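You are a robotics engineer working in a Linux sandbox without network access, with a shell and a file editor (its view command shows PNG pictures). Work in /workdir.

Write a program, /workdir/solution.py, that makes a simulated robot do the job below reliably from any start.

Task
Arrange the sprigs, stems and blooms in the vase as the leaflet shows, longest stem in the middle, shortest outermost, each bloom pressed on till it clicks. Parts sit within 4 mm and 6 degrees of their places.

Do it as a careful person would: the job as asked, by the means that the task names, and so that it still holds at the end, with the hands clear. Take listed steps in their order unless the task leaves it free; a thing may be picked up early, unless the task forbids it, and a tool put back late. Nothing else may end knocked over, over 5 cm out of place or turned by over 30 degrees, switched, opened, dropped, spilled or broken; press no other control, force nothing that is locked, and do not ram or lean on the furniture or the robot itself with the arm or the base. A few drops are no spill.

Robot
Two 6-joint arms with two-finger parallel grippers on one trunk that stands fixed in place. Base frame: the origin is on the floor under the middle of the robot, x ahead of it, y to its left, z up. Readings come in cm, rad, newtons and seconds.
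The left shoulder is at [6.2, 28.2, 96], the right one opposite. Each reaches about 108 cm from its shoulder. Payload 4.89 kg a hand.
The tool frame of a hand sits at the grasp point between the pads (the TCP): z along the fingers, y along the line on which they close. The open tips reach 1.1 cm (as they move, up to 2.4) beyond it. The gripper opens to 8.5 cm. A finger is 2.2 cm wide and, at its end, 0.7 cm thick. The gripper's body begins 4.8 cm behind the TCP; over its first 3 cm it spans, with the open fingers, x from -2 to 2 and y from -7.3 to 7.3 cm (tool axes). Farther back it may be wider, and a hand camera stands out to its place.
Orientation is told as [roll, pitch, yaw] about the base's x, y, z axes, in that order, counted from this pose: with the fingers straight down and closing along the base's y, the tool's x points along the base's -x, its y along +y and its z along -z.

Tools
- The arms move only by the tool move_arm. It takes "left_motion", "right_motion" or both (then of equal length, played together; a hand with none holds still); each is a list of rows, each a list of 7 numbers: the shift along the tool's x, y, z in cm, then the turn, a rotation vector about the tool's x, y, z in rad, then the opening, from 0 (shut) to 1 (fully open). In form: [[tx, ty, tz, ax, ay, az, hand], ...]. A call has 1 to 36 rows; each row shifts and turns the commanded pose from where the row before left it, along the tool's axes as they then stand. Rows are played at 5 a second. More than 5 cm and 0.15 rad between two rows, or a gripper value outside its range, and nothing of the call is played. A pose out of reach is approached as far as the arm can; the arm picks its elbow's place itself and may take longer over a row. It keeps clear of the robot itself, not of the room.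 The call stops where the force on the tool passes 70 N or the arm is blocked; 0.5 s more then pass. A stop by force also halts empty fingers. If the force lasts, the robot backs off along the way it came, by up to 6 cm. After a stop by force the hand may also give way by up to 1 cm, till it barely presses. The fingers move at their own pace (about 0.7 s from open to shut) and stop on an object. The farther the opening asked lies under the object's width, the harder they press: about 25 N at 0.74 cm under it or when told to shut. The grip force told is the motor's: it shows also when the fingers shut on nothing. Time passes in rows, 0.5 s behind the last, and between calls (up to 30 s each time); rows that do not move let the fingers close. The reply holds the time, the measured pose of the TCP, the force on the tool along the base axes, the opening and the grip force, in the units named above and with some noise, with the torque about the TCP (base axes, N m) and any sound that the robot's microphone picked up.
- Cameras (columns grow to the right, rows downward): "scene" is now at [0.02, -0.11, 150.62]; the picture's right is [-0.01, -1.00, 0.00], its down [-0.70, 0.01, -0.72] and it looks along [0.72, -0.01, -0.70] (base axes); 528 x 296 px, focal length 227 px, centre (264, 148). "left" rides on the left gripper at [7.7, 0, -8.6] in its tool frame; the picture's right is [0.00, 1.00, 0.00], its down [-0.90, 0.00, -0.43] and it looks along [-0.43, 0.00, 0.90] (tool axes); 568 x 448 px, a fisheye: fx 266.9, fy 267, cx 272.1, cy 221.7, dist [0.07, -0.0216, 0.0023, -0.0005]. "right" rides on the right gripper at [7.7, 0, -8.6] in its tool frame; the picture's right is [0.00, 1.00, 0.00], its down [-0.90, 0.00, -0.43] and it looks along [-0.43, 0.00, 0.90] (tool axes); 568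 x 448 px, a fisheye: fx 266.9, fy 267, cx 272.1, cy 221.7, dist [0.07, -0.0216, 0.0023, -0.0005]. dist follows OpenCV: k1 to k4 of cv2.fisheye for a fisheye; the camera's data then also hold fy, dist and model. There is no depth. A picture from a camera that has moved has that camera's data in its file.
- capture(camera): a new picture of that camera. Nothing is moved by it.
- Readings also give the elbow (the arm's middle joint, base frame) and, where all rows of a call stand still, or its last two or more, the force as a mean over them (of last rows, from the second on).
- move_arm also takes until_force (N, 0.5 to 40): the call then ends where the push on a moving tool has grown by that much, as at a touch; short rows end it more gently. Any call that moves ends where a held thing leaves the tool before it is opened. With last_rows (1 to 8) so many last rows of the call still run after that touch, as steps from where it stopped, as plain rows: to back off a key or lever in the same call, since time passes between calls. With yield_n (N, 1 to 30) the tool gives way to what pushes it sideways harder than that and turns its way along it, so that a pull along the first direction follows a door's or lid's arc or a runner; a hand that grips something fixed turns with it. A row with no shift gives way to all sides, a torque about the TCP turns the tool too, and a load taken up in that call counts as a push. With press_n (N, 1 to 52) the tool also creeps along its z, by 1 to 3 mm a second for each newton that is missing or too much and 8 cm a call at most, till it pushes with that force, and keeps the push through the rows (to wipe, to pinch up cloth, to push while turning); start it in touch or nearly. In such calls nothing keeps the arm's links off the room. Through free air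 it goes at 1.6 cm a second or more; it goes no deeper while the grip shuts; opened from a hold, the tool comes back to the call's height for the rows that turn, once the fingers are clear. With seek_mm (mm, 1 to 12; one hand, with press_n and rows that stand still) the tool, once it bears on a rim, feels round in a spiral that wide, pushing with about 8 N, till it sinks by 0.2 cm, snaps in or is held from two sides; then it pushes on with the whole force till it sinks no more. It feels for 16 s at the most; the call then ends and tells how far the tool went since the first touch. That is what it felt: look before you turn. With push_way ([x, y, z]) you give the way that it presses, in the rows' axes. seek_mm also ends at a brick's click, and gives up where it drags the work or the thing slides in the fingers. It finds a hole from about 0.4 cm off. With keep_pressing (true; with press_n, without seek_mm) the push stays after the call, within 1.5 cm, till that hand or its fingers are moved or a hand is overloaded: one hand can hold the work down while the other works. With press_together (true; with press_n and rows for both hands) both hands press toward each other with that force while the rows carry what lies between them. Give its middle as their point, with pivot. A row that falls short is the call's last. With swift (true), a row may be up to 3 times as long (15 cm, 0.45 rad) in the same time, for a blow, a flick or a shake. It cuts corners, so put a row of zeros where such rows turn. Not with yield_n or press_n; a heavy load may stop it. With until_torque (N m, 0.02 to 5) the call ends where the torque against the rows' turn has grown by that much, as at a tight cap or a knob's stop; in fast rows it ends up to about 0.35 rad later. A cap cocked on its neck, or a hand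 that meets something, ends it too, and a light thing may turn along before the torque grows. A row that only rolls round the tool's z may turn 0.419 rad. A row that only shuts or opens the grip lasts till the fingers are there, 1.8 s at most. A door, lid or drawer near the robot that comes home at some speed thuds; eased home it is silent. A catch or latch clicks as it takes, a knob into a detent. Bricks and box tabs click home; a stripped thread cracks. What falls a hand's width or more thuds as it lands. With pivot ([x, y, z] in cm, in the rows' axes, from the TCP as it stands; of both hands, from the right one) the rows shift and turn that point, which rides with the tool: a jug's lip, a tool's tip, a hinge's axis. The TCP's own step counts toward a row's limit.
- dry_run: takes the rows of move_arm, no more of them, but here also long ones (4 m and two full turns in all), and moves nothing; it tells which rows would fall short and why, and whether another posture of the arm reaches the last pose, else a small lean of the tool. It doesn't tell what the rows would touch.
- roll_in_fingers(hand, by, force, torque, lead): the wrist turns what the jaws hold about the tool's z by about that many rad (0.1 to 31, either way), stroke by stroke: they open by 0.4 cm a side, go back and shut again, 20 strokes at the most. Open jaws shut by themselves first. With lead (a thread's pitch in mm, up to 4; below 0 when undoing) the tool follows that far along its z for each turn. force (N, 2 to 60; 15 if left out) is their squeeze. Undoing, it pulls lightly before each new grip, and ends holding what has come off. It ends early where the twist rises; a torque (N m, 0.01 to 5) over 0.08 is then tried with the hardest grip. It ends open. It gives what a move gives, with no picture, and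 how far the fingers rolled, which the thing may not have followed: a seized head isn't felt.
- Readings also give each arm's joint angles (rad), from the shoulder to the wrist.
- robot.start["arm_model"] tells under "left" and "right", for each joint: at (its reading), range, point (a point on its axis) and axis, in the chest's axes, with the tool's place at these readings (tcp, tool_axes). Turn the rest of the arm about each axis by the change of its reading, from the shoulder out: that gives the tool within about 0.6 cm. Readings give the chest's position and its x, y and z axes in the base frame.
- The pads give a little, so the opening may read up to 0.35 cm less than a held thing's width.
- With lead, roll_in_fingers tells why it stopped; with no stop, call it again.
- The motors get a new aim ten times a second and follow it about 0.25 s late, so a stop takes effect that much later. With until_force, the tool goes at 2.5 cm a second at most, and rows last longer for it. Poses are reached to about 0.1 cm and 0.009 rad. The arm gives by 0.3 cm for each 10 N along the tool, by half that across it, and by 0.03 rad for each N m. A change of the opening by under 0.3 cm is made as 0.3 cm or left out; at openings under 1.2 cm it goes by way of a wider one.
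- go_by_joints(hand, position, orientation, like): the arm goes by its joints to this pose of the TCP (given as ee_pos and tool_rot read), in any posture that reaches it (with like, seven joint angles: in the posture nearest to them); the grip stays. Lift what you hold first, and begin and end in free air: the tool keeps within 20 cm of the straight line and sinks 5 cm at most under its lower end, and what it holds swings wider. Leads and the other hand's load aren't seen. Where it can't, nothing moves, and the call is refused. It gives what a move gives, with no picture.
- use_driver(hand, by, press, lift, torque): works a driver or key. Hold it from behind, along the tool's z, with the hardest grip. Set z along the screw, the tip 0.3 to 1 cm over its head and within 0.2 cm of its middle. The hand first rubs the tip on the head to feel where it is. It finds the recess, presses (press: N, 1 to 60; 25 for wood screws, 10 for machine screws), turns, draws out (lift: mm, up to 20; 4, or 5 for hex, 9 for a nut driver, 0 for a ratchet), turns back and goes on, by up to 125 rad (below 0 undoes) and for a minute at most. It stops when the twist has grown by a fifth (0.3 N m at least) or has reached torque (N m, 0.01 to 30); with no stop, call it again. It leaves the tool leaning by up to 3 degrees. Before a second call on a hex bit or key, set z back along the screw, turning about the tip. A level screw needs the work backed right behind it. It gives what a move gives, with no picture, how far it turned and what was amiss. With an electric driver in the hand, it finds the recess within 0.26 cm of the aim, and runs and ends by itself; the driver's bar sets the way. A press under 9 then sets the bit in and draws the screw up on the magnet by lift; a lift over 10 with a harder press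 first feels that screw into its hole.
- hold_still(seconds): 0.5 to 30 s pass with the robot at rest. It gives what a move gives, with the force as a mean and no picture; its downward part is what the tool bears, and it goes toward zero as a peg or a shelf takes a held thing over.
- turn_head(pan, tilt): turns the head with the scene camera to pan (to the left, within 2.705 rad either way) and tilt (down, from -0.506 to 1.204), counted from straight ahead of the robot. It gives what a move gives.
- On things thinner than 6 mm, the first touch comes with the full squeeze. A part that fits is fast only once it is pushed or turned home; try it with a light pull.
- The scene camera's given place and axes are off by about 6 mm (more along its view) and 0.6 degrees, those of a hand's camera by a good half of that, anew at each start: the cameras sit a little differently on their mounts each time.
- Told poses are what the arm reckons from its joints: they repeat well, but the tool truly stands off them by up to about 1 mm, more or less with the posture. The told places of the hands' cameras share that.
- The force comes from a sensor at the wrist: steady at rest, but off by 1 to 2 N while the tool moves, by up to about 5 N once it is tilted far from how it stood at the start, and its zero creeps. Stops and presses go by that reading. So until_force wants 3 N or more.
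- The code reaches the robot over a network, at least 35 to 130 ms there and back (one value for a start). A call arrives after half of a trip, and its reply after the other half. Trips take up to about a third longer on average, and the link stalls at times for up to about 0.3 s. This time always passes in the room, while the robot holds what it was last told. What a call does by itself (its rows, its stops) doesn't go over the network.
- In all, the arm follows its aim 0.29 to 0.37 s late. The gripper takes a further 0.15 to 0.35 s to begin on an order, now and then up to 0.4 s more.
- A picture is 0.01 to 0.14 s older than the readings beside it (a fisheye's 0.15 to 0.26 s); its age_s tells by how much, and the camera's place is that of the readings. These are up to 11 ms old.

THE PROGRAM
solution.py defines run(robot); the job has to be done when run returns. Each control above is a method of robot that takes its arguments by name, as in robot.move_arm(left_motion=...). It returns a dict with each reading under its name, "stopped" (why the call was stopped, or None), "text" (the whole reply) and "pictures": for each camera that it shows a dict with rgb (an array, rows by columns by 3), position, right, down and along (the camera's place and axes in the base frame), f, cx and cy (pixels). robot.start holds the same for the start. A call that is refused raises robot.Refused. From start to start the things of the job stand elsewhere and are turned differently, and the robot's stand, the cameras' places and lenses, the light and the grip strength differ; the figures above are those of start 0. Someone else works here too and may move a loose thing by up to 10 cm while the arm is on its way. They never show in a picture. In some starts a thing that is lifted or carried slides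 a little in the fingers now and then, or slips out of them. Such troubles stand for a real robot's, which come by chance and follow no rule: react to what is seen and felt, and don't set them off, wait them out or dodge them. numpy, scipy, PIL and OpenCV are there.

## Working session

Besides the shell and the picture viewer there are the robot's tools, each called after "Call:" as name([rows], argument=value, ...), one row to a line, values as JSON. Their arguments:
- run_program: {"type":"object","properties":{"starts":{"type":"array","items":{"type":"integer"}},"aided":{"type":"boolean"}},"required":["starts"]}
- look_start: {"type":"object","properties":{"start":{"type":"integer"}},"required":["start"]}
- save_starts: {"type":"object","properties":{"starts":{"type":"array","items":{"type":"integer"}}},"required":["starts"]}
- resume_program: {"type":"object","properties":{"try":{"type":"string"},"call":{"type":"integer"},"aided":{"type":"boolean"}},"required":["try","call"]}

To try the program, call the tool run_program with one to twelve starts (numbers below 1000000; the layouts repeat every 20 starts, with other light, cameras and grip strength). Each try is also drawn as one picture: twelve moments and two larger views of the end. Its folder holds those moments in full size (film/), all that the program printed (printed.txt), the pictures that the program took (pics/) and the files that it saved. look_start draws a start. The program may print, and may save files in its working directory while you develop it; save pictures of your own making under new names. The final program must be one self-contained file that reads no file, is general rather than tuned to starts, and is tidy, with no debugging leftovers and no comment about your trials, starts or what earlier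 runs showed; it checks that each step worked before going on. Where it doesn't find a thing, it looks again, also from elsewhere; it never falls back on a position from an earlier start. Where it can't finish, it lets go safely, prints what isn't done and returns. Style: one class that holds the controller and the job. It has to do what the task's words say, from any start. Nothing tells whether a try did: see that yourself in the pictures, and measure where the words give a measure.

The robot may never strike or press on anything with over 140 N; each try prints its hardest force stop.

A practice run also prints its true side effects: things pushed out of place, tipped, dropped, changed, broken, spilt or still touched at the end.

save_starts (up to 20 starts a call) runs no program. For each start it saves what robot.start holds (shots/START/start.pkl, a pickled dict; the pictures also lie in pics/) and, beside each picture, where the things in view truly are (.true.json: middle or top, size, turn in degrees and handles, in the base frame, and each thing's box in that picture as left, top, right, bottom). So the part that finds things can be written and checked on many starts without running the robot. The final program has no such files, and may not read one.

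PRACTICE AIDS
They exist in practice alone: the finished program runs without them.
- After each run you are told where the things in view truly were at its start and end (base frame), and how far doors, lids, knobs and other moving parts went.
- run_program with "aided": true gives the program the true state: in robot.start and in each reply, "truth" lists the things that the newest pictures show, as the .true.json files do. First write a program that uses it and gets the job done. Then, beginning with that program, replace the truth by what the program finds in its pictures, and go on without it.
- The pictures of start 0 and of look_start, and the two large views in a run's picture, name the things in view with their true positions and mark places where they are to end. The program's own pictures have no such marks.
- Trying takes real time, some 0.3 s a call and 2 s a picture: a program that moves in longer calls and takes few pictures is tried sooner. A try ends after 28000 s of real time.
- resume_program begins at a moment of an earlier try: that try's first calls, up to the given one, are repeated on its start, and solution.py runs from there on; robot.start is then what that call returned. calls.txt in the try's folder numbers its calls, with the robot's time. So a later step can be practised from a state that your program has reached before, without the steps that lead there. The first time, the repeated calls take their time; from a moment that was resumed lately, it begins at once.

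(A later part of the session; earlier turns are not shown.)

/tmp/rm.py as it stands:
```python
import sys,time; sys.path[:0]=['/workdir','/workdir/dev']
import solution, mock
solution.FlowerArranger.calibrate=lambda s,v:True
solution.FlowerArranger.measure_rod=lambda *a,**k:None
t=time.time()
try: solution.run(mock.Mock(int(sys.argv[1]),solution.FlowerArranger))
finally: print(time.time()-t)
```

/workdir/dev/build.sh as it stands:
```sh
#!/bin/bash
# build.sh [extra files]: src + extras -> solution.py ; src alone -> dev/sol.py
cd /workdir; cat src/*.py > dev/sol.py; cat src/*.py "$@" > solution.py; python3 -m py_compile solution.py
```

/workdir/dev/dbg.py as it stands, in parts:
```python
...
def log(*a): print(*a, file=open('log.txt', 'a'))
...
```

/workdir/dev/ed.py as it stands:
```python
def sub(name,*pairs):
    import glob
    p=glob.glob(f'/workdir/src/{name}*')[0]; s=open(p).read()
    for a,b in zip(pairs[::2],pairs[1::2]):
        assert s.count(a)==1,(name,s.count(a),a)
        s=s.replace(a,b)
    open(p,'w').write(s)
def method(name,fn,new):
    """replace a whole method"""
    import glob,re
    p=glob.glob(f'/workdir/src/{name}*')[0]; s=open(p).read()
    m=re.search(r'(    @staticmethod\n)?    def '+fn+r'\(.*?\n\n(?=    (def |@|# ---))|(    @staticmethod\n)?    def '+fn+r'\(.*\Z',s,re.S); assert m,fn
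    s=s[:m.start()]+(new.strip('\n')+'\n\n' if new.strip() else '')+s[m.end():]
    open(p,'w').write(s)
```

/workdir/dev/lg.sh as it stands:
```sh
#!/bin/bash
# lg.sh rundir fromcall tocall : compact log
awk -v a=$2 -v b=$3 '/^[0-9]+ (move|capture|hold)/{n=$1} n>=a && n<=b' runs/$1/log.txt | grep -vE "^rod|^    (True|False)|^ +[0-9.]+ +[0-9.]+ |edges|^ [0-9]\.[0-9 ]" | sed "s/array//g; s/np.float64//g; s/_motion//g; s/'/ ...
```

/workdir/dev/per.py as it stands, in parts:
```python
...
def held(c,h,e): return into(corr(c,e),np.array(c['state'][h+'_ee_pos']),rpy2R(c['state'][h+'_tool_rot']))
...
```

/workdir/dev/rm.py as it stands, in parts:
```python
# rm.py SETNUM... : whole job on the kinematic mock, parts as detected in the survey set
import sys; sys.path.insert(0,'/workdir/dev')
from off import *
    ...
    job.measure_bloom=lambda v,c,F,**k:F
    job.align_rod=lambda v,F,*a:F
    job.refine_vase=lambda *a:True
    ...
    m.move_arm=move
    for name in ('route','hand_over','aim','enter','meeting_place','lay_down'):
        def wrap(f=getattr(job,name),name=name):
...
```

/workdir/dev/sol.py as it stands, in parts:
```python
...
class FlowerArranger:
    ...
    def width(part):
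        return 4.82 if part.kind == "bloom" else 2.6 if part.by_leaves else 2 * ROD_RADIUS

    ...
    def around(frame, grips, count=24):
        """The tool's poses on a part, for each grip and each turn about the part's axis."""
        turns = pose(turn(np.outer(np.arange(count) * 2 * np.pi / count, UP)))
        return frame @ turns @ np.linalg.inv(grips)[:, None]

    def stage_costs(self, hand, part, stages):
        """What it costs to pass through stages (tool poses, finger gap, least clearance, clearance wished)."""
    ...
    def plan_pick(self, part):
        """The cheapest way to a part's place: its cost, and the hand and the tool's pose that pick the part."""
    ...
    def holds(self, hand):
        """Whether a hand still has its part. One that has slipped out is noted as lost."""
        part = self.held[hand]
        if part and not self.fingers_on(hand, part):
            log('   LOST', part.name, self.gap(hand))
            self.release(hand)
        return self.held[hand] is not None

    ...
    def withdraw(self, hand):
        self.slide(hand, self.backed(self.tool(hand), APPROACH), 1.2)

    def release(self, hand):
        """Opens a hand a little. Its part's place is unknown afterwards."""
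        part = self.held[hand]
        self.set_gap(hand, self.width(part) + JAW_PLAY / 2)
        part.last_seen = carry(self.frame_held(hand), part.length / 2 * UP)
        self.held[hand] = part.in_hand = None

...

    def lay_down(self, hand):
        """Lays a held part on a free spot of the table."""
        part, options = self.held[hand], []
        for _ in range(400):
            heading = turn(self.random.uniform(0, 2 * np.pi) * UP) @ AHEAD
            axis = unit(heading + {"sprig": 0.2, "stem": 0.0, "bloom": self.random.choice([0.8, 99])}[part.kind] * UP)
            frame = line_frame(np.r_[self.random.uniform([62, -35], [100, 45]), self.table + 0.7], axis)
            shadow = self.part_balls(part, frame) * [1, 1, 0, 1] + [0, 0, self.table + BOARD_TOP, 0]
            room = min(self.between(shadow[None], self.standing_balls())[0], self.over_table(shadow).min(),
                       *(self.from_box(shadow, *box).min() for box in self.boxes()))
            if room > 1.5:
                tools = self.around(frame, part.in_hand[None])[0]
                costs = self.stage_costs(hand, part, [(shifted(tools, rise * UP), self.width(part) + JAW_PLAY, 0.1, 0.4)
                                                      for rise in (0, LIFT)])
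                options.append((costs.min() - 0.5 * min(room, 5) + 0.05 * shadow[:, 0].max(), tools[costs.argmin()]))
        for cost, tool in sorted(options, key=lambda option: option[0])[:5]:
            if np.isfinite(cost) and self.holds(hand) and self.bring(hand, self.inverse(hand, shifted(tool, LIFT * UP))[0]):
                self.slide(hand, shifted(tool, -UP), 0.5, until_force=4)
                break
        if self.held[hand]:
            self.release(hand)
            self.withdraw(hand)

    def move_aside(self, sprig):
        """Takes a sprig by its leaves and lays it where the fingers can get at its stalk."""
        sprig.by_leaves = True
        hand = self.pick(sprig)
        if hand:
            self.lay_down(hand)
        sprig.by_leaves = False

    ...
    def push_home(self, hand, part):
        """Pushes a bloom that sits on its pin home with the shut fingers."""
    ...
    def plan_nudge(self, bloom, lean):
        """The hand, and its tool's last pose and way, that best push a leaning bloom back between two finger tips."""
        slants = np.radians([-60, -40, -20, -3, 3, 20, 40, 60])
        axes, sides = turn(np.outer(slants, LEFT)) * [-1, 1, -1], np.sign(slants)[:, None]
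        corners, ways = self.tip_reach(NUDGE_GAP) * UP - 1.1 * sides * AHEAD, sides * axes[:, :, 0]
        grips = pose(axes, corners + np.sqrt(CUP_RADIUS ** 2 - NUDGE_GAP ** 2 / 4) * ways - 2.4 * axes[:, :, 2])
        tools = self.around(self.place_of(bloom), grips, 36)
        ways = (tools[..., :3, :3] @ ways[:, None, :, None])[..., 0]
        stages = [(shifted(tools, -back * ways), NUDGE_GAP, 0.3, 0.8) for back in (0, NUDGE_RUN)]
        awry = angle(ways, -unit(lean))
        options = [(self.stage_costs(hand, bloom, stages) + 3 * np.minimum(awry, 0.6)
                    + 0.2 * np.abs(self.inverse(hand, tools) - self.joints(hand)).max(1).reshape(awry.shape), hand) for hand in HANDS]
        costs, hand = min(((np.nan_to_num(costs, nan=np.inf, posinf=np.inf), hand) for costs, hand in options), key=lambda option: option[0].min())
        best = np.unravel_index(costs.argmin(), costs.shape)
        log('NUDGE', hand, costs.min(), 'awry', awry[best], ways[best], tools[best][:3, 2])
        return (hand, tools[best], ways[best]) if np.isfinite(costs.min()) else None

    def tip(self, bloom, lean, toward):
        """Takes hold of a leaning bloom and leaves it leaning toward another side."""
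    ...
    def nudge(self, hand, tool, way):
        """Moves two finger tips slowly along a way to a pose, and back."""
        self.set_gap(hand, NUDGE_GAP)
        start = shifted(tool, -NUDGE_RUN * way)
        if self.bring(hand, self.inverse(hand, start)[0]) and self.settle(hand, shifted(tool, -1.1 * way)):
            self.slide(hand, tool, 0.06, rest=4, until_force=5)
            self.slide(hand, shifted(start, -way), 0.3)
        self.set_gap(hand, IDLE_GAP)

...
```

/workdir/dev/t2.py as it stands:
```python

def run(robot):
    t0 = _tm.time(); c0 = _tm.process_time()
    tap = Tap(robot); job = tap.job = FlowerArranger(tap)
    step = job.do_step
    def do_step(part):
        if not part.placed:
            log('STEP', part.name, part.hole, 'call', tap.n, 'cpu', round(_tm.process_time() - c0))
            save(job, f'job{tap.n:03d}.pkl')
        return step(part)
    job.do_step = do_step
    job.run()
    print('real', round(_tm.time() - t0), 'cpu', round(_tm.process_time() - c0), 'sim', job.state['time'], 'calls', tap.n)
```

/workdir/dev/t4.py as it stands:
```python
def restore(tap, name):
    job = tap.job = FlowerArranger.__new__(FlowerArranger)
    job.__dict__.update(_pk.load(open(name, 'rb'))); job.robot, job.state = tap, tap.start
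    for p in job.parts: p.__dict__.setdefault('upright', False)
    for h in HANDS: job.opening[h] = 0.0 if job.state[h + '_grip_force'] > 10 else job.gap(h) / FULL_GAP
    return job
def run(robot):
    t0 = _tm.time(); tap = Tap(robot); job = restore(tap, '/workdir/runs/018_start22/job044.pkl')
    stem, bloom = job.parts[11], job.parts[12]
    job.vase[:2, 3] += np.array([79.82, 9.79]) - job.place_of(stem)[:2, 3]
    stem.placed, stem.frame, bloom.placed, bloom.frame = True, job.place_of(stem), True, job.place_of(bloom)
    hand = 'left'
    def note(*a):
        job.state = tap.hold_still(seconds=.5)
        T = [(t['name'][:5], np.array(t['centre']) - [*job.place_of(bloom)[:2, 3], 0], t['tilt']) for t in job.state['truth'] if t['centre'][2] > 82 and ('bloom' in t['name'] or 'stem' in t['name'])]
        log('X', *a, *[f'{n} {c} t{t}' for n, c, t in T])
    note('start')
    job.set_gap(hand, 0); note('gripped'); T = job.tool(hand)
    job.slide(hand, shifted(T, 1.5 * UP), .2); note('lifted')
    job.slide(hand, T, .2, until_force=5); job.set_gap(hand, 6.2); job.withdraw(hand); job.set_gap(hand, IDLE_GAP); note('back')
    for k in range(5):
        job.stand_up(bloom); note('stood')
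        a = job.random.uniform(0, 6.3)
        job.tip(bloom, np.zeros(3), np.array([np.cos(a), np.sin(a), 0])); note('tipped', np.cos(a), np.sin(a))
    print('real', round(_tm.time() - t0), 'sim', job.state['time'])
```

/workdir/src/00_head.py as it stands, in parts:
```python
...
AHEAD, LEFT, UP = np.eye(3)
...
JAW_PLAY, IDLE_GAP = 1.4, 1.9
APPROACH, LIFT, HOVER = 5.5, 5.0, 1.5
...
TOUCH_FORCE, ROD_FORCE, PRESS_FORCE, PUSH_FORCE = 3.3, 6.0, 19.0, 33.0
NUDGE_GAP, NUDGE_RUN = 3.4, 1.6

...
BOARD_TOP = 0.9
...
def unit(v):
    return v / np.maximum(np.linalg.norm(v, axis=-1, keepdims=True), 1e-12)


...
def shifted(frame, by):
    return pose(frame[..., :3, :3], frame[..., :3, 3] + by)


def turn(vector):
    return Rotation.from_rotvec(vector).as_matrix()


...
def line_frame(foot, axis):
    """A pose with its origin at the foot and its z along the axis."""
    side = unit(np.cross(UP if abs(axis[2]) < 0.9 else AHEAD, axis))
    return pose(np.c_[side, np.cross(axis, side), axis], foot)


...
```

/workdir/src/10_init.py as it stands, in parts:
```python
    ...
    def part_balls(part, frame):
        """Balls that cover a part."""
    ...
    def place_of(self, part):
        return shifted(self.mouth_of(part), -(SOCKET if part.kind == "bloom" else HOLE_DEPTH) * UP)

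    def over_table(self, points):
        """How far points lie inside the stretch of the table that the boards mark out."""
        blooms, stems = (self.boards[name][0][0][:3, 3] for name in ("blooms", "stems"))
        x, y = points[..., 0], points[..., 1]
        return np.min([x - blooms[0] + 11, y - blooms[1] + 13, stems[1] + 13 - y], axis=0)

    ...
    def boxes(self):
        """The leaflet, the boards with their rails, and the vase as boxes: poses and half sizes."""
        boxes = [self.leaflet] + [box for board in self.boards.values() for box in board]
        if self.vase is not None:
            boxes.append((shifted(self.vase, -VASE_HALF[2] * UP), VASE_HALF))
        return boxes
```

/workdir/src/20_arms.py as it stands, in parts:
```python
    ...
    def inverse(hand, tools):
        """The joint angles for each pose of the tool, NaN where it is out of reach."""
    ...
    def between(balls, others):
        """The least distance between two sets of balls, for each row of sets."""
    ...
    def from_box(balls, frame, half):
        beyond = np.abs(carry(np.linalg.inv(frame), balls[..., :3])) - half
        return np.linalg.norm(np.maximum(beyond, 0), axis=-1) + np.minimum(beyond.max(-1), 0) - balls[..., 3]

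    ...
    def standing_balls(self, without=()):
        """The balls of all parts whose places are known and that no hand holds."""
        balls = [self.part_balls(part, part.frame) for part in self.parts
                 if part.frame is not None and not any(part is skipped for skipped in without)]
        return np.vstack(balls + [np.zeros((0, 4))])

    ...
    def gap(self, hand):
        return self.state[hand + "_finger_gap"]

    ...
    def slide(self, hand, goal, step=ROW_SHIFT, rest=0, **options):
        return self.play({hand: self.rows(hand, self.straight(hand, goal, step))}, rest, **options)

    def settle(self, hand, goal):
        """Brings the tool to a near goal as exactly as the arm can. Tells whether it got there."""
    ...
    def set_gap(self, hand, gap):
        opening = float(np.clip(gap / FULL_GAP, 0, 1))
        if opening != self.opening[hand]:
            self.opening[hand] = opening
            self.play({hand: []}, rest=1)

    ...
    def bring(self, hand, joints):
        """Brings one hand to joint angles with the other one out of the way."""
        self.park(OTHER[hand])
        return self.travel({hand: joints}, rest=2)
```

```bash
cd /workdir; grep -E "^X|LEAN|NUDGE|TIP|heard" runs/019_start22/log.txt | sed "s/array//g; s/np.float64//g; s/'//g; s/  */ /g; s/orange bloom, //" | cut -c1-150
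```

```text
X start long [-0.32 -0.09 85.1 ] t2 orang [-0.52 -0.29 94.9 ] t2
X gripped long [-0.22 0.01 85.1 ] t1 orang [-0.42 0.01 94.9 ] t2
X lifted long [-0.22 0.01 85.2 ] t1 orang [-0.32 0.01 96.4 ] t2
X back long [-0.32 -0.09 85.1 ] t2 orang [-0.52 -0.29 95. ] t2
LEAN orange [-0.53 -0.23 -0. ] [([79.3, 9.5, 95.0], -172.0, 2)] [79.82 9.79]
NUDGE right 0.3812013118560257 awry 0.002647150223512196 [0.91 0.4 0. ] [ 0.31 0.14 -0.94]
LEAN orange [ 0.34 -0.09 0. ] [([80.1, 9.7, 95.0], -172.0, 1)] [79.82 9.79]
NUDGE left 0.6071731415133949 awry 0.009981688604535802 [-0.96 0.28 -0. ] [-0.05 0.01 -1. ]
LEAN orange [ 0.33 -0.1 0. ] [([80.1, 9.7, 95.0], -172.0, 1)] [79.82 9.79]
NUDGE left 0.7712951896214162 awry 0.014748023874460154 [-0.96 0.28 -0. ] [-0.05 0.01 -1. ]
LEAN orange [0.06 0.05 0. ] [([79.8, 9.8, 95.0], -172.0, 0)] [79.82 9.79]
X stood long [-0.02 0.01 85.1 ] t0 orang [-0.02 0.01 95. ] t0
TIP left 0.13778296900233974 [ 0. 0. -1.]
X tipped 0.7635945022395426 -0.6456960865217823 long [-0.02 -0.29 85.1 ] t3 orang [-0.02 -0.69 95. ] t3
LEAN orange [ 0.04 -0.68 -0. ] [([79.8, 9.1, 95.0], -172.0, 3)] [79.82 9.79]
NUDGE right 0.6824367988116208 awry 0.006021744054251745 [-0.07 1. 0. ] [-0.02 0.34 -0.94]
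LEAN orange [ 0.04 -0.79 -0. ] [([79.9, 9.1, 95.0], -172.0, 3)] [79.82 9.79]
NUDGE left 0.6389043397314701 awry 0.020209020754770893 [-0.07 1. -0. ] [-0. 0.05 -1. ]
LEAN orange [ 0.1 -0.74 -0. ] [([79.9, 9.1, 95.0], -172.0, 3)] [79.82 9.79]
NUDGE right 0.8613638596979274 awry 0.06553076434968727 [-0.07 1. 0. ] [-0.02 0.34 -0.94]
LEAN orange [ 0.03 -0.73 -0. ] [([79.9, 9.1, 95.0], -172.0, 3)] [79.82 9.79]
NUDGE left 0.639468042326142 awry 0.02059692161966151 [-0.07 1. -0. ] [-0. 0.05 -1. ]
LEAN orange [ 0.06 -0.75 -0. ] [([79.9, 9.1, 95.0], -172.0, 3)] [79.82 9.79]
NUDGE right 0.7173224780643475 awry 0.01698363713849395 [-0.07 1. 0. ] [-0.02 0.34 -0.94]
LEAN orange [ 0.06 -0.74 -0. ] [([79.9, 9.1, 95.0], -172.0, 3)] [79.82 9.79]
X stood long [-0.02 -0.29 85.1 ] t3 orang [ 0.08 -0.69 95. ] t3
TIP left 0.13778296900233974 [ 0. 0. -1.]
X tipped -0.6164579865202857 0.7873878020742734 long [-0.02 0.01 85.1 ] t0 orang [-0.02 0.11 95. ] t0
LEAN orange [0.02 0.06 0. ] [([79.8, 9.9, 95.0], -172.0, 0)] [79.82 9.79]
X stood long [-0.02 0.01 85.1 ] t0 orang [-0.02 0.11 95. ] t0
TIP left 0.13778296900233974 [ 0. 0. -1.]
X tipped 0.37062789090464826 -0.9287814417200486 long [-0.02 -0.29 85.1 ] t2 orang [ 0.08 -0.69 95. ] t2
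LEAN orange [ 0.15 -0.63 -0. ] [([79.9, 9.1, 95.0], -172.0, 2)] [79.82 9.79]
NUDGE left 0.7340599446418887 awry 0.008861030654784231 [-0.24 0.97 -0. ] [-0.01 0.05 -1. ]
LEAN orange [ 0.09 -0.63 -0. ] [([79.9, 9.1, 95.0], -172.0, 2)] [79.82 9.79]
NUDGE right 0.8871591076192329 awry 0.07392918032345581 [-0.07 1. 0. ] [-0.02 0.34 -0.94]
LEAN orange [ 0.08 -0.7 -0. ] [([79.9, 9.1, 95.0], -172.0, 2)] [79.82 9.79]
NUDGE left 0.7260162658657932 awry 0.04884632946621192 [-0.07 1. -0. ] [-0. 0.05 -1. ]
LEAN orange [ 0.44 -0.17 0. ] [([80.2, 9.6, 95.0], -172.0, 2)] [79.82 9.79]
NUDGE left 0.9822253756636152 awry 0.08479141922185986 [-0.96 0.28 -0. ] [-0.05 0.01 -1. ]
LEAN orange [-0.09 0.13 0. ] [([79.6, 9.8, 95.0], -172.0, 0)] [79.82 9.79]
X stood long [-0.12 0.11 85.1 ] t0 orang [-0.22 0.01 95. ] t0
TIP left 0.13778296900233974 [ 0. 0. -1.]
X tipped -0.1511376510214771 0.9885127264955723 long [-0.12 0.21 85.1 ] t2 orang [-0.22 0.61 95. ] t2
LEAN orange [-0.15 0.56 -0. ] [([79.6, 10.4, 95.0], -172.0, 2)] [79.82 9.79]
NUDGE left 0.6721406637955383 awry 0.023772777875852764 [ 0.24 -0.97 -0. ] [ 0.01 -0.05 -1. ]
LEAN orange [-0.36 0.35 -0. ] [([79.4, 10.2, 95.0], -172.0, 2)] [79.82 9.79]
NUDGE left 0.554921902445677 awry 0.025551081757123163 [ 0.69 -0.72 -0. ] [ 0.04 -0.04 -1. ]
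LEAN orange [-0.32 0.42 -0. ] [([79.4, 10.3, 95.0], -172.0, 2)] [79.82 9.79]
NUDGE left 0.7072624265548677 awry 0.06324184727629255 [ 0.56 -0.83 -0. ] [ 0.03 -0.04 -1. ]
LEAN orange [-0.23 0.59 -0. ] [([79.4, 10.4, 95.0], -172.0, 2)] [79.82 9.79]
NUDGE left 0.689963370450136 awry 0.0479526331235018 [ 0.4 -0.91 -0. ] [ 0.02 -0.05 -1. ]
LEAN orange [-0.21 0.58 -0. ] [([79.5, 10.4, 95.0], -172.0, 2)] [79.82 9.79]
NUDGE left 0.7206185253430816 awry 0.06719581762208851 [ 0.4 -0.91 -0. ] [ 0.02 -0.05 -1. ]
LEAN orange [0.13 0.02 0. ] [([79.9, 9.8, 95.0], -172.0, 0)] [79.82 9.79]
X stood long [-0.02 0.01 85.1 ] t0 orang [ 0.08 0.01 95. ] t0
TIP left 0.13778296900233974 [ 0. 0. -1.]
X tipped -0.22988769527933925 0.9732171636172235 long [-0.12 0.31 85.1 ] t2 orang [-0.22 0.61 95. ] t2
```

```bash
cd /workdir && python3 - <<'E'
s=open('dev/t4.py').read()
i=s.index("    note('start')")
s=s[:i]+'''    job.withdraw(hand); job.set_gap(hand, IDLE_GAP); note('start')
    for k in range(2):
        if not job.clicked: job.push_home(hand, bloom); note('pushed', job.clicked)
    def lean(): return np.r_[np.array([t['centre'] for t in job.state['truth'] if 'orange' in t['name']][0])[:2] - job.place_of(bloom)[:2, 3], 0]
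    for k, extra in enumerate((0, .15, .3, .15, .3, 0)):
        if np.linalg.norm(lean()) < .33:
            a = job.random.uniform(0, 6.3)
            job.tip(bloom, lean(), np.array([np.cos(a), np.sin(a), 0])); note('tipped', np.cos(a), np.sin(a))
        hand, tool, way = job.plan_nudge(bloom, lean())
        job.set_gap(hand, NUDGE_GAP); start = shifted(tool, -NUDGE_RUN * way)
        job.bring(hand, job.inverse(hand, start)[0]); job.settle(hand, shifted(tool, -1.1 * way))
        for at in (-.4, -.2, extra):
            job.slide(hand, shifted(tool, at * way), 0.06, rest=1, until_force=5)
            off = (job.tool(hand) - tool)[:3, 3]; side = np.cross(UP, way)
            log('X   at', round(off @ way, 2), round(off @ side, 2), round(off[2], 2), 'gap', job.gap(hand), 'bloom', round(lean() @ way, 2), round(lean() @ side, 2), job.state['stopped'])
        job.slide(hand, shifted(start, -way), 0.3); note('after')
    print('real', round(_tm.time() - t0), 'sim', job.state['time'])
'''
open('dev/t4.py','w').write(s)
E
dev/build.sh dev/dbg.py dev/t4.py
```

```text
(no output)
```

Call:
resume_program(try="018_start22", call=90, aided=true)

```text
start 22: the program ran to its end; ended at 436 s after 110 calls; force stops 0; side effects: none; picture: runs/020_start22/film.png
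truly, at the start (base frame, cm): blue and white vase middle [81.2, 8.7, 77.2], turned 54.0 degrees; short flower stem middle [86.3, 36.2, 76.4], turned -101.0 degrees; medium flower stem middle [88.8, 49.4, 76.4], turned -101.0 degrees; long flower stem middle [87.1, 40.6, 76.4], turned -101.0 degrees; medium flower stem middle [85.5, 31.7, 76.4], turned -101.0 degrees; short flower stem middle [88.0, 45.0, 76.4], turned -101.0 degrees; leaf sprig middle [96.5, 5.8, 75.2], turned 128.0 degrees; leaf sprig middle [89.1, -18.2, 80.4], turned -156.0 degrees; leaf sprig middle [88.0, -26.2, 77.2], turned 110.0 degrees; pink bloom middle [80.9, -22.0, 76.8], turned 179.0 degrees; yellow bloom middle [72.9, -12.3, 76.8], turned 23.0 degrees; orange bloom middle [81.1, -14.0, 76.8], turned 179.0 degrees; purple bloom middle [72.7, -23.8, 76.8], turned 66.0 degrees; red bloom middle [81.7, -6.6, 76.8], turned 166.0 degrees; bloom board middle [81.5, -18.0, 75.5], turned -91.0 degrees; stem board middle [87.1, 40.6, 75.2], turned -101.0 degrees
truly, at the end (base frame, cm): blue and white vase middle [81.2, 8.7, 77.2], turned 54.0 degrees; short flower stem middle [86.3, 36.2, 76.4], turned -101.0 degrees; medium flower stem middle [88.8, 49.4, 76.4], turned -101.0 degrees; long flower stem middle [79.8, 9.8, 85.1], turned 152.0 degrees; medium flower stem middle [85.5, 31.7, 76.4], turned -101.0 degrees; short flower stem middle [88.0, 45.0, 76.4], turned -101.0 degrees; leaf sprig middle [96.5, 5.8, 75.2], turned 128.0 degrees; leaf sprig middle [89.1, -18.2, 80.4], turned -156.0 degrees; leaf sprig middle [88.0, -26.2, 77.2], turned 110.0 degrees; pink bloom middle [80.9, -22.0, 76.8], turned 179.0 degrees; yellow bloom middle [72.9, -12.3, 76.8], turned 23.0 degrees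; orange bloom middle [79.9, 9.8, 94.9], turned -173.0 degrees; purple bloom middle [72.7, -23.8, 76.8], turned 66.0 degrees; red bloom middle [81.7, -6.6, 76.8], turned 166.0 degrees; stem board middle [87.1, 40.6, 75.2], turned -101.0 degrees; bloom board middle [81.5, -18.0, 75.5], turned -91.0 degrees
real 561 sim 436.0
```

```bash
cd /workdir; grep -E "^X|LEAN|NUDGE|TIP|heard" runs/020_start22/log.txt | sed "s/array//g; s/np.float64//g; s/'//g; s/  */ /g; s/orange bloom, //" | cut -c1-150; dev/lg.sh 020_start22 1 14
```

```text
X start long [-0.32 -0.09 85.1 ] t2 orang [-0.52 -0.29 94.9 ] t2
12 move t 243.4 {left_motion: 35, until_force: 33.0} | l [79.67, 9.41, 99.2] [0.002, -0.011, -0.263] F[-0.6, -1.2, 3.7] gap 0.0 20.4 stopped in row 28
X pushed True long [-0.22 -0.09 85.1 ] t2 orang [-0.52 -0.29 94.9 ] t2
NUDGE right 0.6103786848999531 awry 0.08234135603404649 [0.83 0.56 0. ] [ 0.28 0.19 -0.94]
X at -0.48 -0.01 0.05 gap 3.46 bloom -0.59 0.05 None
X at -0.12 0.04 0.0 gap 3.46 bloom -0.32 0.1 None
X at -0.07 -0.04 -0.02 gap 3.46 bloom -0.01 0.02 None
X after long [-0.02 0.01 85.1 ] t0 orang [-0.02 0.01 94.9 ] t0
TIP left 0.13751090721866013 [ 0. 0. -1.]
X tipped -0.9962804659004234 -0.08616979322961886 long [-0.32 -0.09 85.1 ] t2 orang [-0.62 -0.29 94.9 ] t2
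NUDGE right 0.43617441208735064 awry 0.02097151696728718 [0.91 0.4 0. ] [ 0.31 0.14 -0.94]
X at -0.54 0.1 -0.01 gap 3.46 bloom -0.51 0.13 None
X at -0.13 -0.01 -0.03 gap 3.46 bloom -0.24 0.01 None
X at 0.04 -0.09 -0.02 gap 3.46 bloom -0.01 0.02 None
X after long [-0.02 0.01 85.1 ] t0 orang [-0.02 0.01 94.9 ] t0
TIP left 0.13751090721866013 [ 0. 0. -1.]
X tipped 0.22637038553467762 -0.9740412971496031 long [-0.02 -0.29 85.1 ] t2 orang [ 0.08 -0.69 94.9 ] t2
NUDGE left 0.721140044314095 awry 0.04795425561564586 [-0.07 1. -0. ] [-0. 0.05 -1. ]
X at -0.37 0.08 -0.0 gap 3.46 bloom -0.59 0.06 None
X at -0.16 -0.03 -0.01 gap 3.46 bloom -0.39 0.05 None
X at 0.31 -0.06 -0.0 gap 3.46 bloom 0.21 0.01 None
X after long [-0.02 0.01 85.1 ] t0 orang [-0.12 0.01 94.9 ] t0
TIP left 0.13631523209780808 [ 0. 0. -1.]
X tipped 0.03977803559773652 0.9992085407381109 long [-0.02 0.21 85.1 ] t2 orang [ 0.08 0.51 94.9 ] t2
NUDGE left 0.7622539829027266 awry 0.048534307528920795 [-0.11 -0.99 -0. ] [-0.01 -0.05 -1. ]
X at -0.31 0.06 0.06 gap 3.46 bloom -0.32 0.05 None
X at -0.21 -0.01 -0.03 gap 3.46 bloom -0.11 -0.03 None
X at 0.13 -0.0 0.02 gap 3.46 bloom 0.26 0.31 None
X after long [ 0.08 -0.19 85.1 ] t1 orang [ 0.28 -0.29 94.9 ] t1
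NUDGE left 0.5615467638435184 awry 0.002251997791045799 [-0.69 0.72 -0. ] [-0.04 0.04 -1. ]
X at -0.44 0.03 0.02 gap 3.46 bloom -0.4 -0.0 None
X at -0.14 -0.06 0.05 gap 3.46 bloom -0.26 0.0 None
X at 0.29 0.07 -0.04 gap 3.46 bloom 0.16 0.15 None
X after long [-0.12 0.01 85.1 ] t0 orang [-0.22 0.01 94.9 ] t0
TIP left 0.13512662985872928 [ 0. 0. -1.]
X tipped -0.9360304651961571 0.3519189796312012 long [-0.22 0.01 85.1 ] t2 orang [-0.52 0.21 94.9 ] t2
NUDGE left 0.3641010535660768 awry 0.07230874755843206 [ 0.9 -0.44 -0. ] [ 0.05 -0.02 -1. ]
X at -0.27 0.01 0.06 gap 3.46 bloom -0.43 -0.09 None
X at -0.27 0.01 0.06 gap 3.46 bloom -0.43 -0.09 None
X at -0.0 -0.06 -0.03 gap 3.46 bloom 0.07 0.04 None
X after long [-0.02 0.01 85.1 ] t0 orang [ 0.08 0.01 94.9 ] t0
1 move t 219.7 {left: 5} | l [78.06, 10.04, 101.8] [0.056, -0.26, -0.382] F[-0.7, 0.8, -0.4] gap 6.27 0.0 
2 move t 221.2 {left: 1} | l [78.08, 10.02, 101.84] [0.056, -0.26, -0.382] F[-0.2, 0.3, 0.5] gap 1.95 0.1 
3 hold t 222.3 {seconds: 0.5} | l [78.08, 10.02, 101.84] [0.056, -0.26, -0.382] F[-0.2, 0.0, 0.3] gap 1.95 0.1 | r [76.32, -3.47, 90.98] [0.021, -1.087, 1.292] F[1.9, -2.6, -0.7] gap 1.92 0.
X start long [-0.32 -0.09 85.1 ] t2 orang [-0.52 -0.29 94.9 ] t2
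4 move t 223.9 {left: 3} | l [79.13, 9.87, 102.26] [-0.011, -0.305, -0.265] F[-1.8, 0.7, 0.1] gap 1.95 0.2 
5 capture left
6 move t 227.3 {left: 12} | l [87.66, 15.16, 99.33] [-0.641, 0.36, 0.134] F[1.2, -0.6, 0.2] gap 1.95 0.1 
7 capture left
 bloom 0.177 [0, 0] ((0.13), 48, ([], dtype=float64))
8 move t 228.9 {left: 1} | l [87.65, 15.15, 99.34] [-0.639, 0.36, 0.133] F[0.8, -0.6, 0.3] gap 0.0 20.0 
9 move t 232.2 {right: 13} | r [56.39, -33.53, 113.45] [-0.023, -0.203, -0.002] F[1.4, 0.0, 0.6] gap 1.92 0.0 
10 move t 235.5 {left: 12} | l [79.5, 9.42, 102.31] [0.002, 0.0, -0.264] F[0.0, 0.6, 0.1] gap 0.0 20.3 
11 move t 237.2 {left: 5, until_force: 5} | l [79.6, 9.47, 99.77] [0.002, 0.0, -0.262] F[-0.8, -0.6, 0.1] gap 0.0 20.5 
12 move t 243.4 {left: 35, until_force: 33.0} | l [79.67, 9.41, 99.2] [0.002, -0.011, -0.263] F[-0.6, -1.2, 3.7] gap 0.0 20.4 STOP28 heard: snap]
13 move t 245.1 {left: 5} | l [79.55, 9.46, 104.56] [-0.002, -0.003, -0.264] F[-0.5, 0.1, -0.2] gap 0.0 20.0 
14 move t 246.6 {left: 1} | l [79.55, 9.46, 104.58] [-0.002, -0.003, -0.264] F[-0.5, 0.2, -0.3] gap 1.89 0.0 
```

```bash
cd /workdir && cat > /tmp/e2.py <<'E'
import sys; sys.path.insert(0,'/workdir/dev')
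from ed import *
sub('80','- 1.1 * sides * AHEAD','- 0.9 * sides * AHEAD','self.slide(hand, tool, 0.06, rest=4, until_force=5)','self.slide(hand, tool, 0.06, rest=6, until_force=5)',
'self.settle(hand, shifted(tool, -1.1 * way))','self.settle(hand, shifted(tool, -1.2 * way))')
sub('00','NUDGE_GAP, NUDGE_RUN = 3.4, 1.6','NUDGE_GAP, NUDGE_RUN = 3.4, 1.8')
method('80','lay_down','''
    def lay_down(self, hand):
        """Lays a held part on a free spot of the table from which it can be picked up again."""
        part, options = self.held[hand], []
        for _ in range(400):
            heading = turn(self.random.uniform(0, 2 * np.pi) * UP) @ AHEAD
            axis = unit(heading + {"sprig": 0.2, "stem": 0.0, "bloom": self.random.choice([0.8, 99])}[part.kind] * UP)
            frame = line_frame(np.r_[self.random.uniform([62, -35], [100, 45]), self.table + 0.7], axis)
            shadow = self.part_balls(part, frame) * [1, 1, 0, 1] + [0, 0, self.table + BOARD_TOP, 0]
            room = min(self.between(shadow[None], self.standing_balls())[0], self.over_table(shadow).min(),
                       *(self.from_box(shadow, *box).min() for box in self.boxes()))
            if room > 1.5:
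                tools = self.around(frame, part.in_hand[None])[0]
                costs = self.stage_costs(hand, part, [(shifted(tools, rise * UP), self.width(part) + JAW_PLAY, 0.1, 0.4)
                                                      for rise in (0, LIFT)])
                if np.isfinite(costs.min()):
                    options.append([costs.min() - 0.5 * min(room, 5) + 0.05 * shadow[:, 0].max(), tools[costs.argmin()], frame])
        options = sorted(options, key=lambda option: option[0])[:6]
        for option in options:
            laid = SimpleNamespace(**{**vars(part), "frame": shifted(option[2], -0.3 * UP), "by_leaves": False})
            option[0] += min(self.plan_pick(laid)[0], 9)
        log('LAY', [(round(o[0], 1), o[2][:2, 3]) for o in options])
        for _, tool, _ in sorted(options, key=lambda option: option[0]):
            if self.holds(hand) and self.bring(hand, self.inverse(hand, shifted(tool, LIFT * UP))[0]):
                self.slide(hand, shifted(tool, -UP), 0.5, until_force=4)
                break
        if self.held[hand]:
            self.release(hand)
            self.withdraw(hand)
''')
E
python3 /tmp/e2.py
python3 - <<'E'
s=open('/workdir/dev/rm.py').read()
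s=s.replace("job.align_rod=lambda v,F,*a:F","job.align_rod=lambda v,F,*a:F if len(v)>1 else None; sol.tr=lambda *a:''; job.stand_up=lambda *a:None").replace("'aim','enter'","'aim','aim_apart','enter'")
open('/workdir/dev/rm.py','w').write(s)
E
timeout 550 python3 dev/rm.py 27 30 q 2>&1 | cut -c1-200
```

```text
===== 016_start27 vase [78.64  7.08] 137
sprig   True cpu 4 sim 32 {'route': 5, 'aim': 1, 'enter': 1}
sprig   True cpu 4 sim 38 {'route': 5, 'aim': 1, 'enter': 1}
sprig   True cpu 5 sim 37 {'route': 6, 'aim': 1, 'enter': 1}
short   True cpu 7 sim 55 {'route': 11, 'meeting_place': 1, 'hand_over': 1, 'route_FAIL': 1, 'aim': 1, 'enter': 1}
short   True cpu 7 sim 58 {'route': 12, 'meeting_place': 1, 'hand_over': 1, 'route_FAIL': 1, 'aim': 1, 'enter': 1}
pink    True cpu 2 sim 36 {'route': 5, 'aim': 1, 'enter': 1}
red     True cpu 2 sim 39 {'route': 5, 'aim': 1, 'enter': 1}
medium  True cpu 7 sim 65 {'route': 12, 'meeting_place': 1, 'hand_over': 1, 'route_FAIL': 1, 'aim': 1, 'enter': 1}
medium  True cpu 4 sim 62 {'route': 11, 'meeting_place': 1, 'hand_over': 1, 'aim': 1, 'enter': 1}
yellow  True cpu 4 sim 38 {'route': 7, 'route_FAIL': 1, 'aim': 1, 'enter': 1}
purple  True cpu 4 sim 46 {'route': 6, 'aim': 1, 'enter': 1}
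long    True cpu 7 sim 66 {'route': 12, 'meeting_place': 1, 'hand_over': 1, 'route_FAIL': 1, 'aim': 1, 'enter': 1}
orange  True cpu 2 sim 41 {'route': 6, 'aim': 1, 'enter': 1}
===== 016_start30 vase [72.3  13.96] -154
sprig   True cpu 3 sim 29 {'route': 5, 'aim': 1, 'enter': 1}
sprig   True cpu 3 sim 35 {'route': 5, 'aim': 1, 'enter': 1}
sprig   True cpu 3 sim 32 {'route': 5, 'aim': 1, 'enter': 1}
short   True cpu 5 sim 58 {'route': 11, 'meeting_place': 1, 'hand_over': 1, 'route_FAIL': 1, 'aim': 1, 'enter': 1}
short   True cpu 9 sim 66 {'route': 12, 'meeting_place': 1, 'hand_over': 1, 'route_FAIL': 1, 'aim': 1, 'enter': 1}
pink    True cpu 2 sim 41 {'route': 6, 'aim': 1, 'enter': 1}
red     True cpu 3 sim 38 {'route': 5, 'aim': 1, 'enter': 1}
medium  True cpu 5 sim 61 {'route': 11, 'meeting_place': 1, 'hand_over': 1, 'route_FAIL': 1, 'aim': 1, 'enter': 1}
medium not detected
yellow  True cpu 3 sim 44 {'route': 6, 'aim': 1, 'enter': 1}
purple  True cpu 3 sim 37 {'route': 6, 'aim': 1, 'enter': 1}
long    True cpu 5 sim 58 {'route': 12, 'meeting_place': 1, 'hand_over': 1, 'route_FAIL': 1, 'aim': 1, 'enter': 1}
orange  True cpu 3 sim 50 {'route': 6, 'aim': 1, 'enter': 1}
```

```bash
cd /workdir && dev/build.sh dev/dbg.py dev/t2.py && cp -r src /tmp/src_021
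```

```text
(no output)
```

Call:
run_program(starts=[24,28,31,32,34,38], aided=true)

```text
start 24: the program ran to its end; ended at 265 s after 107 calls; force stops 0; side effects: none; picture: runs/021_start24/film.png
truly, at the start (base frame, cm): blue and white vase middle [79.0, 0.3, 77.2], turned 7.0 degrees; short flower stem middle [88.7, 38.5, 76.4], turned -92.0 degrees; medium flower stem middle [89.3, 52.0, 76.4], turned -92.0 degrees; long flower stem middle [88.9, 43.0, 76.4], turned -92.0 degrees; medium flower stem middle [88.5, 34.0, 76.4], turned -92.0 degrees; short flower stem middle [89.1, 47.5, 76.4], turned -92.0 degrees; leaf sprig middle [94.2, 0.1, 75.2], turned 80.0 degrees; leaf sprig middle [90.1, -18.6, 80.4], turned -155.0 degrees; leaf sprig middle [90.5, -26.4, 80.3], turned -130.0 degrees; pink bloom middle [82.0, -22.5, 76.8], turned 180.0 degrees; yellow bloom middle [75.0, -10.5, 76.8], turned 180.0 degrees; orange bloom middle [82.8, -11.4, 76.8], turned -106.0 degrees; purple bloom middle [72.3, -31.9, 75.9], turned -112.0 degrees; red bloom middle [72.7, -19.8, 76.8], turned 69.0 degrees; bloom board middle [82.5, -18.5, 75.5], turned -90.0 degrees; stem board middle [88.9, 43.0, 75.2], turned -92.0 degrees
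truly, at the end (base frame, cm): blue and white vase middle [79.0, 0.3, 77.2], turned 7.0 degrees; short flower stem middle [88.7, 38.5, 76.4], turned -92.0 degrees; medium flower stem middle [89.3, 52.0, 76.4], turned -92.0 degrees; long flower stem middle [88.9, 43.0, 76.4], turned -92.0 degrees; medium flower stem middle [88.5, 34.0, 76.4], turned -92.0 degrees; short flower stem middle [89.1, 47.5, 76.4], turned -92.0 degrees; leaf sprig middle [94.0, -1.1, 75.2], turned 80.0 degrees; leaf sprig middle [73.7, -2.4, 82.0], turned -121.0 degrees; leaf sprig middle [79.6, -1.7, 82.0], turned -119.0 degrees; pink bloom middle [82.0, -22.5, 76.8], turned -180.0 degrees; yellow bloom middle [75.0, -10.5, 76.8], turned -180.0 degrees; orange bloom middle [82.8, -11.4, 76.8], turned -106.0 degrees; purple bloom middle [72.3, -31.9, 75.9], turned -112.0 degrees; red bloom middle [72.7, -19.8, 76.8], turned 69.0 degrees
Not done: sprig sprig isn't in its place; short stem isn't in its place; short stem isn't in its place; pink bloom isn't in its place; red bloom isn't in its place; medium stem isn't in its place; medium stem isn't in its place; yellow bloom isn't in its place; purple bloom isn't in its place; long stem isn't in its place; orange bloom isn't in its place
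real 608 cpu 56 sim 265.1 calls 107

start 28: the program ran to its end; ended at 1357 s after 592 calls; force stops 0; side effects: none; picture: runs/021_start28/film.png
truly, at the start (base frame, cm): blue and white vase middle [82.4, 11.3, 77.2], turned -8.0 degrees; short flower stem middle [90.2, 30.8, 76.4], turned -82.0 degrees; medium flower stem middle [88.3, 44.2, 76.4], turned -82.0 degrees; long flower stem middle [89.6, 35.3, 76.4], turned -82.0 degrees; medium flower stem middle [90.9, 26.3, 76.4], turned -82.0 degrees; short flower stem middle [88.9, 39.7, 76.4], turned -82.0 degrees; leaf sprig middle [92.8, -2.9, 75.2], turned 110.0 degrees; leaf sprig middle [90.2, -18.0, 80.4], turned -152.0 degrees; leaf sprig middle [91.1, -25.8, 80.3], turned -127.0 degrees; pink bloom middle [82.4, -22.4, 76.8], turned -177.0 degrees; yellow bloom middle [79.6, -5.5, 75.9], turned 79.0 degrees; orange bloom middle [71.6, -28.9, 75.9], turned 31.0 degrees; purple bloom middle [82.6, -30.0, 76.8], turned -48.0 degrees; red bloom middle [75.2, -18.8, 76.8], turned -177.0 degrees
truly, at the end (base frame, cm): blue and white vase middle [82.4, 11.3, 77.2], turned -8.0 degrees; short flower stem middle [90.6, 12.1, 82.1], turned -109.0 degrees; medium flower stem middle [86.6, 12.6, 83.6], turned -153.0 degrees; long flower stem middle [89.2, 1.7, 74.3], turned -80.0 degrees; medium flower stem middle [78.7, 13.8, 83.6], turned -108.0 degrees; short flower stem middle [74.8, 14.3, 82.2], turned -108.0 degrees; leaf sprig middle [87.9, 8.5, 82.0], turned -71.0 degrees; leaf sprig middle [76.0, 10.2, 82.0], turned -32.0 degrees; leaf sprig middle [82.5, 9.5, 81.9], turned -142.0 degrees; pink bloom middle [74.9, 14.6, 88.9], turned -148.0 degrees; yellow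 bloom middle [78.7, 13.8, 91.9], turned 91.0 degrees; orange bloom middle [71.6, -28.9, 75.9], turned 31.0 degrees; purple bloom middle [86.6, 12.6, 91.9], turned -19.0 degrees; red bloom middle [90.6, 12.1, 88.9], turned -152.0 degrees
Not done: red bloom didn't click; long stem isn't in its place; orange bloom isn't in its place
real 2623 cpu 166 sim 1357.2 calls 592

start 31: the program ran to its end; ended at 1073 s after 453 calls; force stops 0; side effects: none; picture: runs/021_start31/film.png
truly, at the start (base frame, cm): blue and white vase middle [77.1, 12.2, 77.2], turned 62.0 degrees; short flower stem middle [88.7, 36.6, 76.4], turned -117.0 degrees; medium flower stem middle [94.7, 48.7, 76.4], turned -117.0 degrees; long flower stem middle [90.7, 40.6, 76.4], turned -117.0 degrees; medium flower stem middle [86.7, 32.6, 76.4], turned -117.0 degrees; short flower stem middle [92.7, 44.7, 76.4], turned -117.0 degrees; leaf sprig middle [93.7, -3.1, 75.2], turned 13.0 degrees; leaf sprig middle [90.1, -18.6, 80.4], turned -155.0 degrees; leaf sprig middle [91.3, -25.9, 80.3], turned -9.0 degrees; pink bloom middle [83.5, -26.0, 76.8], turned -129.0 degrees; yellow bloom middle [75.6, -6.8, 76.8], turned -156.0 degrees; orange bloom middle [82.0, -14.5, 76.8], turned 180.0 degrees; purple bloom middle [74.6, -29.9, 76.8], turned 99.0 degrees; red bloom middle [71.6, -19.2, 76.8], turned 157.0 degrees; bloom board middle [82.5, -18.5, 75.5], turned -90.0 degrees; stem board middle [90.7, 40.6, 75.2], turned -117.0 degrees
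truly, at the end (base frame, cm): blue and white vase middle [77.1, 12.2, 77.2], turned 62.0 degrees; short flower stem middle [79.2, 20.1, 82.1], turned 165.0 degrees; medium flower stem middle [73.6, 9.5, 83.6], turned 25.0 degrees; long flower stem middle [75.4, 13.0, 85.1], turned -57.0 degrees; medium flower stem middle [77.5, 16.6, 83.6], turned -79.0 degrees; short flower stem middle [71.8, 5.9, 82.1], turned -118.0 degrees; leaf sprig middle [81.5, 16.4, 81.9], turned 1.0 degrees; leaf sprig middle [76.6, 5.7, 81.9], turned 176.0 degrees; leaf sprig middle [78.9, 11.3, 82.0], turned -20.0 degrees; pink bloom middle [71.8, 5.9, 88.9], turned -97.0 degrees; yellow bloom middle [73.6, 9.5, 91.9], turned -139.0 degrees; orange bloom middle [75.4, 13.0, 94.9], turned -163.0 degrees; purple bloom middle [77.5, 16.6, 91.9], turned 124.0 degrees; red bloom middle [79.1, 20.2, 88.9], turned -178.0 degrees
All parts are in their places.
real 2170 cpu 126 sim 1072.7 calls 453

start 32: the program ran to its end; ended at 1245 s after 537 calls; force stops 0; side effects: none; picture: runs/021_start32/film.png
truly, at the start (base frame, cm): blue and white vase middle [77.3, 4.3, 77.2], turned -108.0 degrees; short flower stem middle [82.4, 34.4, 76.4], turned -95.0 degrees; medium flower stem middle [83.6, 47.9, 76.4], turned -95.0 degrees; long flower stem middle [82.8, 38.9, 76.4], turned -95.0 degrees; medium flower stem middle [81.9, 29.9, 76.4], turned -95.0 degrees; short flower stem middle [83.2, 43.4, 76.4], turned -95.0 degrees; leaf sprig middle [92.3, -0.3, 75.2], turned -21.0 degrees; leaf sprig middle [85.1, -23.6, 80.4], turned -155.0 degrees; leaf sprig middle [85.5, -31.4, 80.3], turned -130.0 degrees; pink bloom middle [77.0, -27.5, 76.8], turned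 180.0 degrees; yellow bloom middle [66.8, -11.9, 76.8], turned -164.0 degrees; orange bloom middle [77.0, -19.5, 76.8], turned 180.0 degrees; purple bloom middle [73.5, -34.2, 76.8], turned -176.0 degrees; red bloom middle [64.2, -23.0, 75.5], turned 12.0 degrees; bloom board middle [77.5, -23.5, 75.5], turned -90.0 degrees
truly, at the end (base frame, cm): blue and white vase middle [77.3, 4.3, 77.2], turned -108.0 degrees; short flower stem middle [81.4, 11.3, 82.1], turned -104.0 degrees; medium flower stem middle [77.7, 0.2, 83.6], turned -74.0 degrees; long flower stem middle [79.0, 3.8, 85.1], turned -71.0 degrees; medium flower stem middle [80.3, 7.3, 83.6], turned -46.0 degrees; short flower stem middle [76.6, -4.0, 82.1], turned -88.0 degrees; leaf sprig middle [73.0, -0.5, 81.9], turned -36.0 degrees; leaf sprig middle [77.2, 10.7, 82.0], turned -157.0 degrees; leaf sprig middle [75.5, 5.4, 81.9], turned -112.0 degrees; pink bloom middle [81.4, 11.3, 88.9], turned -161.0 degrees; yellow bloom middle [80.5, 7.0, 91.9], turned -143.0 degrees; orange bloom middle [78.9, 3.7, 94.9], turned -166.0 degrees; purple bloom middle [77.5, 0.5, 91.9], turned -149.0 degrees; red bloom middle [76.6, -4.3, 88.9], turned 168.0 degrees
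All parts are in their places.
real 2473 cpu 126 sim 1244.8 calls 537

start 34: the program ran to its end; ended at 893 s after 357 calls; force stops 0; side effects: none; picture: runs/021_start34/film.png
truly, at the start (base frame, cm): blue and white vase middle [78.5, 12.7, 77.2], turned -152.0 degrees; short flower stem middle [89.9, 36.1, 76.4], turned -99.0 degrees; medium flower stem middle [92.0, 49.4, 76.4], turned -99.0 degrees; long flower stem middle [90.6, 40.5, 76.4], turned -99.0 degrees; medium flower stem middle [89.3, 31.6, 76.4], turned -99.0 degrees; short flower stem middle [91.3, 45.0, 76.4], turned -99.0 degrees; leaf sprig middle [99.1, -9.3, 75.2], turned -46.0 degrees; leaf sprig middle [91.1, -19.4, 80.4], turned -155.0 degrees; leaf sprig middle [91.5, -27.2, 80.3], turned -130.0 degrees; pink bloom middle [83.1, -23.3, 76.8], turned -180.0 degrees; yellow bloom middle [74.8, -5.9, 75.5], turned 175.0 degrees; orange bloom middle [83.0, -15.3, 76.8], turned -180.0 degrees; purple bloom middle [81.8, -7.8, 76.8], turned -79.0 degrees; red bloom middle [73.5, -19.6, 76.8], turned 160.0 degrees; bloom board middle [83.5, -19.3, 75.5], turned -90.0 degrees
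truly, at the end (base frame, cm): blue and white vase middle [78.5, 12.7, 77.2], turned -152.0 degrees; short flower stem middle [72.4, 7.3, 82.1], turned -128.0 degrees; medium flower stem middle [92.0, 49.1, 76.4], turned -99.0 degrees; long flower stem middle [90.6, 40.2, 76.4], turned -98.0 degrees; medium flower stem middle [86.3, -26.7, 75.2], turned -147.0 degrees; short flower stem middle [86.3, 15.0, 82.1], turned -94.0 degrees; leaf sprig middle [72.4, 11.3, 81.9], turned 128.0 degrees; leaf sprig middle [83.0, 17.2, 82.0], turned 161.0 degrees; leaf sprig middle [77.6, 14.8, 82.0], turned -114.0 degrees; pink bloom middle [86.1, 15.2, 88.9], turned -159.0 degrees; yellow bloom middle [74.8, -5.9, 75.5], turned 175.0 degrees; orange bloom middle [83.0, -15.4, 76.8], turned 180.0 degrees; purple bloom middle [81.8, -7.9, 76.8], turned -79.0 degrees; red bloom middle [72.4, 7.4, 88.9], turned -180.0 degrees
Not done: medium stem isn't in its place; medium stem isn't in its place; yellow bloom isn't in its place; purple bloom isn't in its place; long stem isn't in its place; orange bloom isn't in its place
real 1824 cpu 167 sim 893.0 calls 357

start 38: the program ran to its end; ended at 1225 s after 533 calls; force stops 0; side effects: none; picture: runs/021_start38/film.png
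truly, at the start (base frame, cm): blue and white vase middle [84.1, 12.2, 77.2], turned -86.0 degrees; short flower stem middle [90.7, 32.5, 76.4], turned -92.0 degrees; medium flower stem middle [91.3, 46.0, 76.4], turned -92.0 degrees; long flower stem middle [90.9, 37.0, 76.4], turned -92.0 degrees; medium flower stem middle [90.6, 28.0, 76.4], turned -92.0 degrees; short flower stem middle [91.1, 41.5, 76.4], turned -92.0 degrees; leaf sprig middle [97.8, 4.4, 75.2], turned 84.0 degrees; leaf sprig middle [90.1, -18.6, 80.4], turned -155.0 degrees; leaf sprig middle [90.5, -26.4, 80.3], turned -130.0 degrees; pink bloom middle [83.2, -25.0, 76.8], turned 110.0 degrees; yellow bloom middle [73.9, -9.1, 76.8], turned 58.0 degrees; orange bloom middle [81.7, -5.4, 75.9], turned 162.0 degrees; purple bloom middle [71.0, -28.9, 75.9], turned -46.0 degrees; red bloom middle [82.5, -16.9, 76.8], turned 43.0 degrees; bloom board middle [82.5, -18.5, 75.5], turned -90.0 degrees
truly, at the end (base frame, cm): blue and white vase middle [84.1, 12.2, 77.2], turned -86.0 degrees; short flower stem middle [86.6, 4.3, 82.2], turned -125.0 degrees; medium flower stem middle [85.7, 16.5, 83.6], turned -80.0 degrees; long flower stem middle [85.9, 12.4, 85.1], turned 166.0 degrees; medium flower stem middle [86.3, 8.4, 83.6], turned -173.0 degrees; short flower stem middle [85.3, 20.3, 82.1], turned -80.0 degrees; leaf sprig middle [81.9, 5.8, 81.9], turned 23.0 degrees; leaf sprig middle [81.7, 18.5, 81.9], turned -107.0 degrees; leaf sprig middle [82.1, 12.3, 82.0], turned -152.0 degrees; pink bloom middle [85.3, 20.2, 88.9], turned 136.0 degrees; yellow bloom middle [86.0, 16.8, 91.9], turned 89.0 degrees; orange bloom middle [86.0, 12.4, 94.9], turned 163.0 degrees; purple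 bloom middle [86.4, 8.4, 91.9], turned -19.0 degrees; red bloom middle [86.7, 4.2, 88.9], turned 55.0 degrees
All parts are in their places.
real 2447 cpu 111 sim 1224.8 calls 533
```

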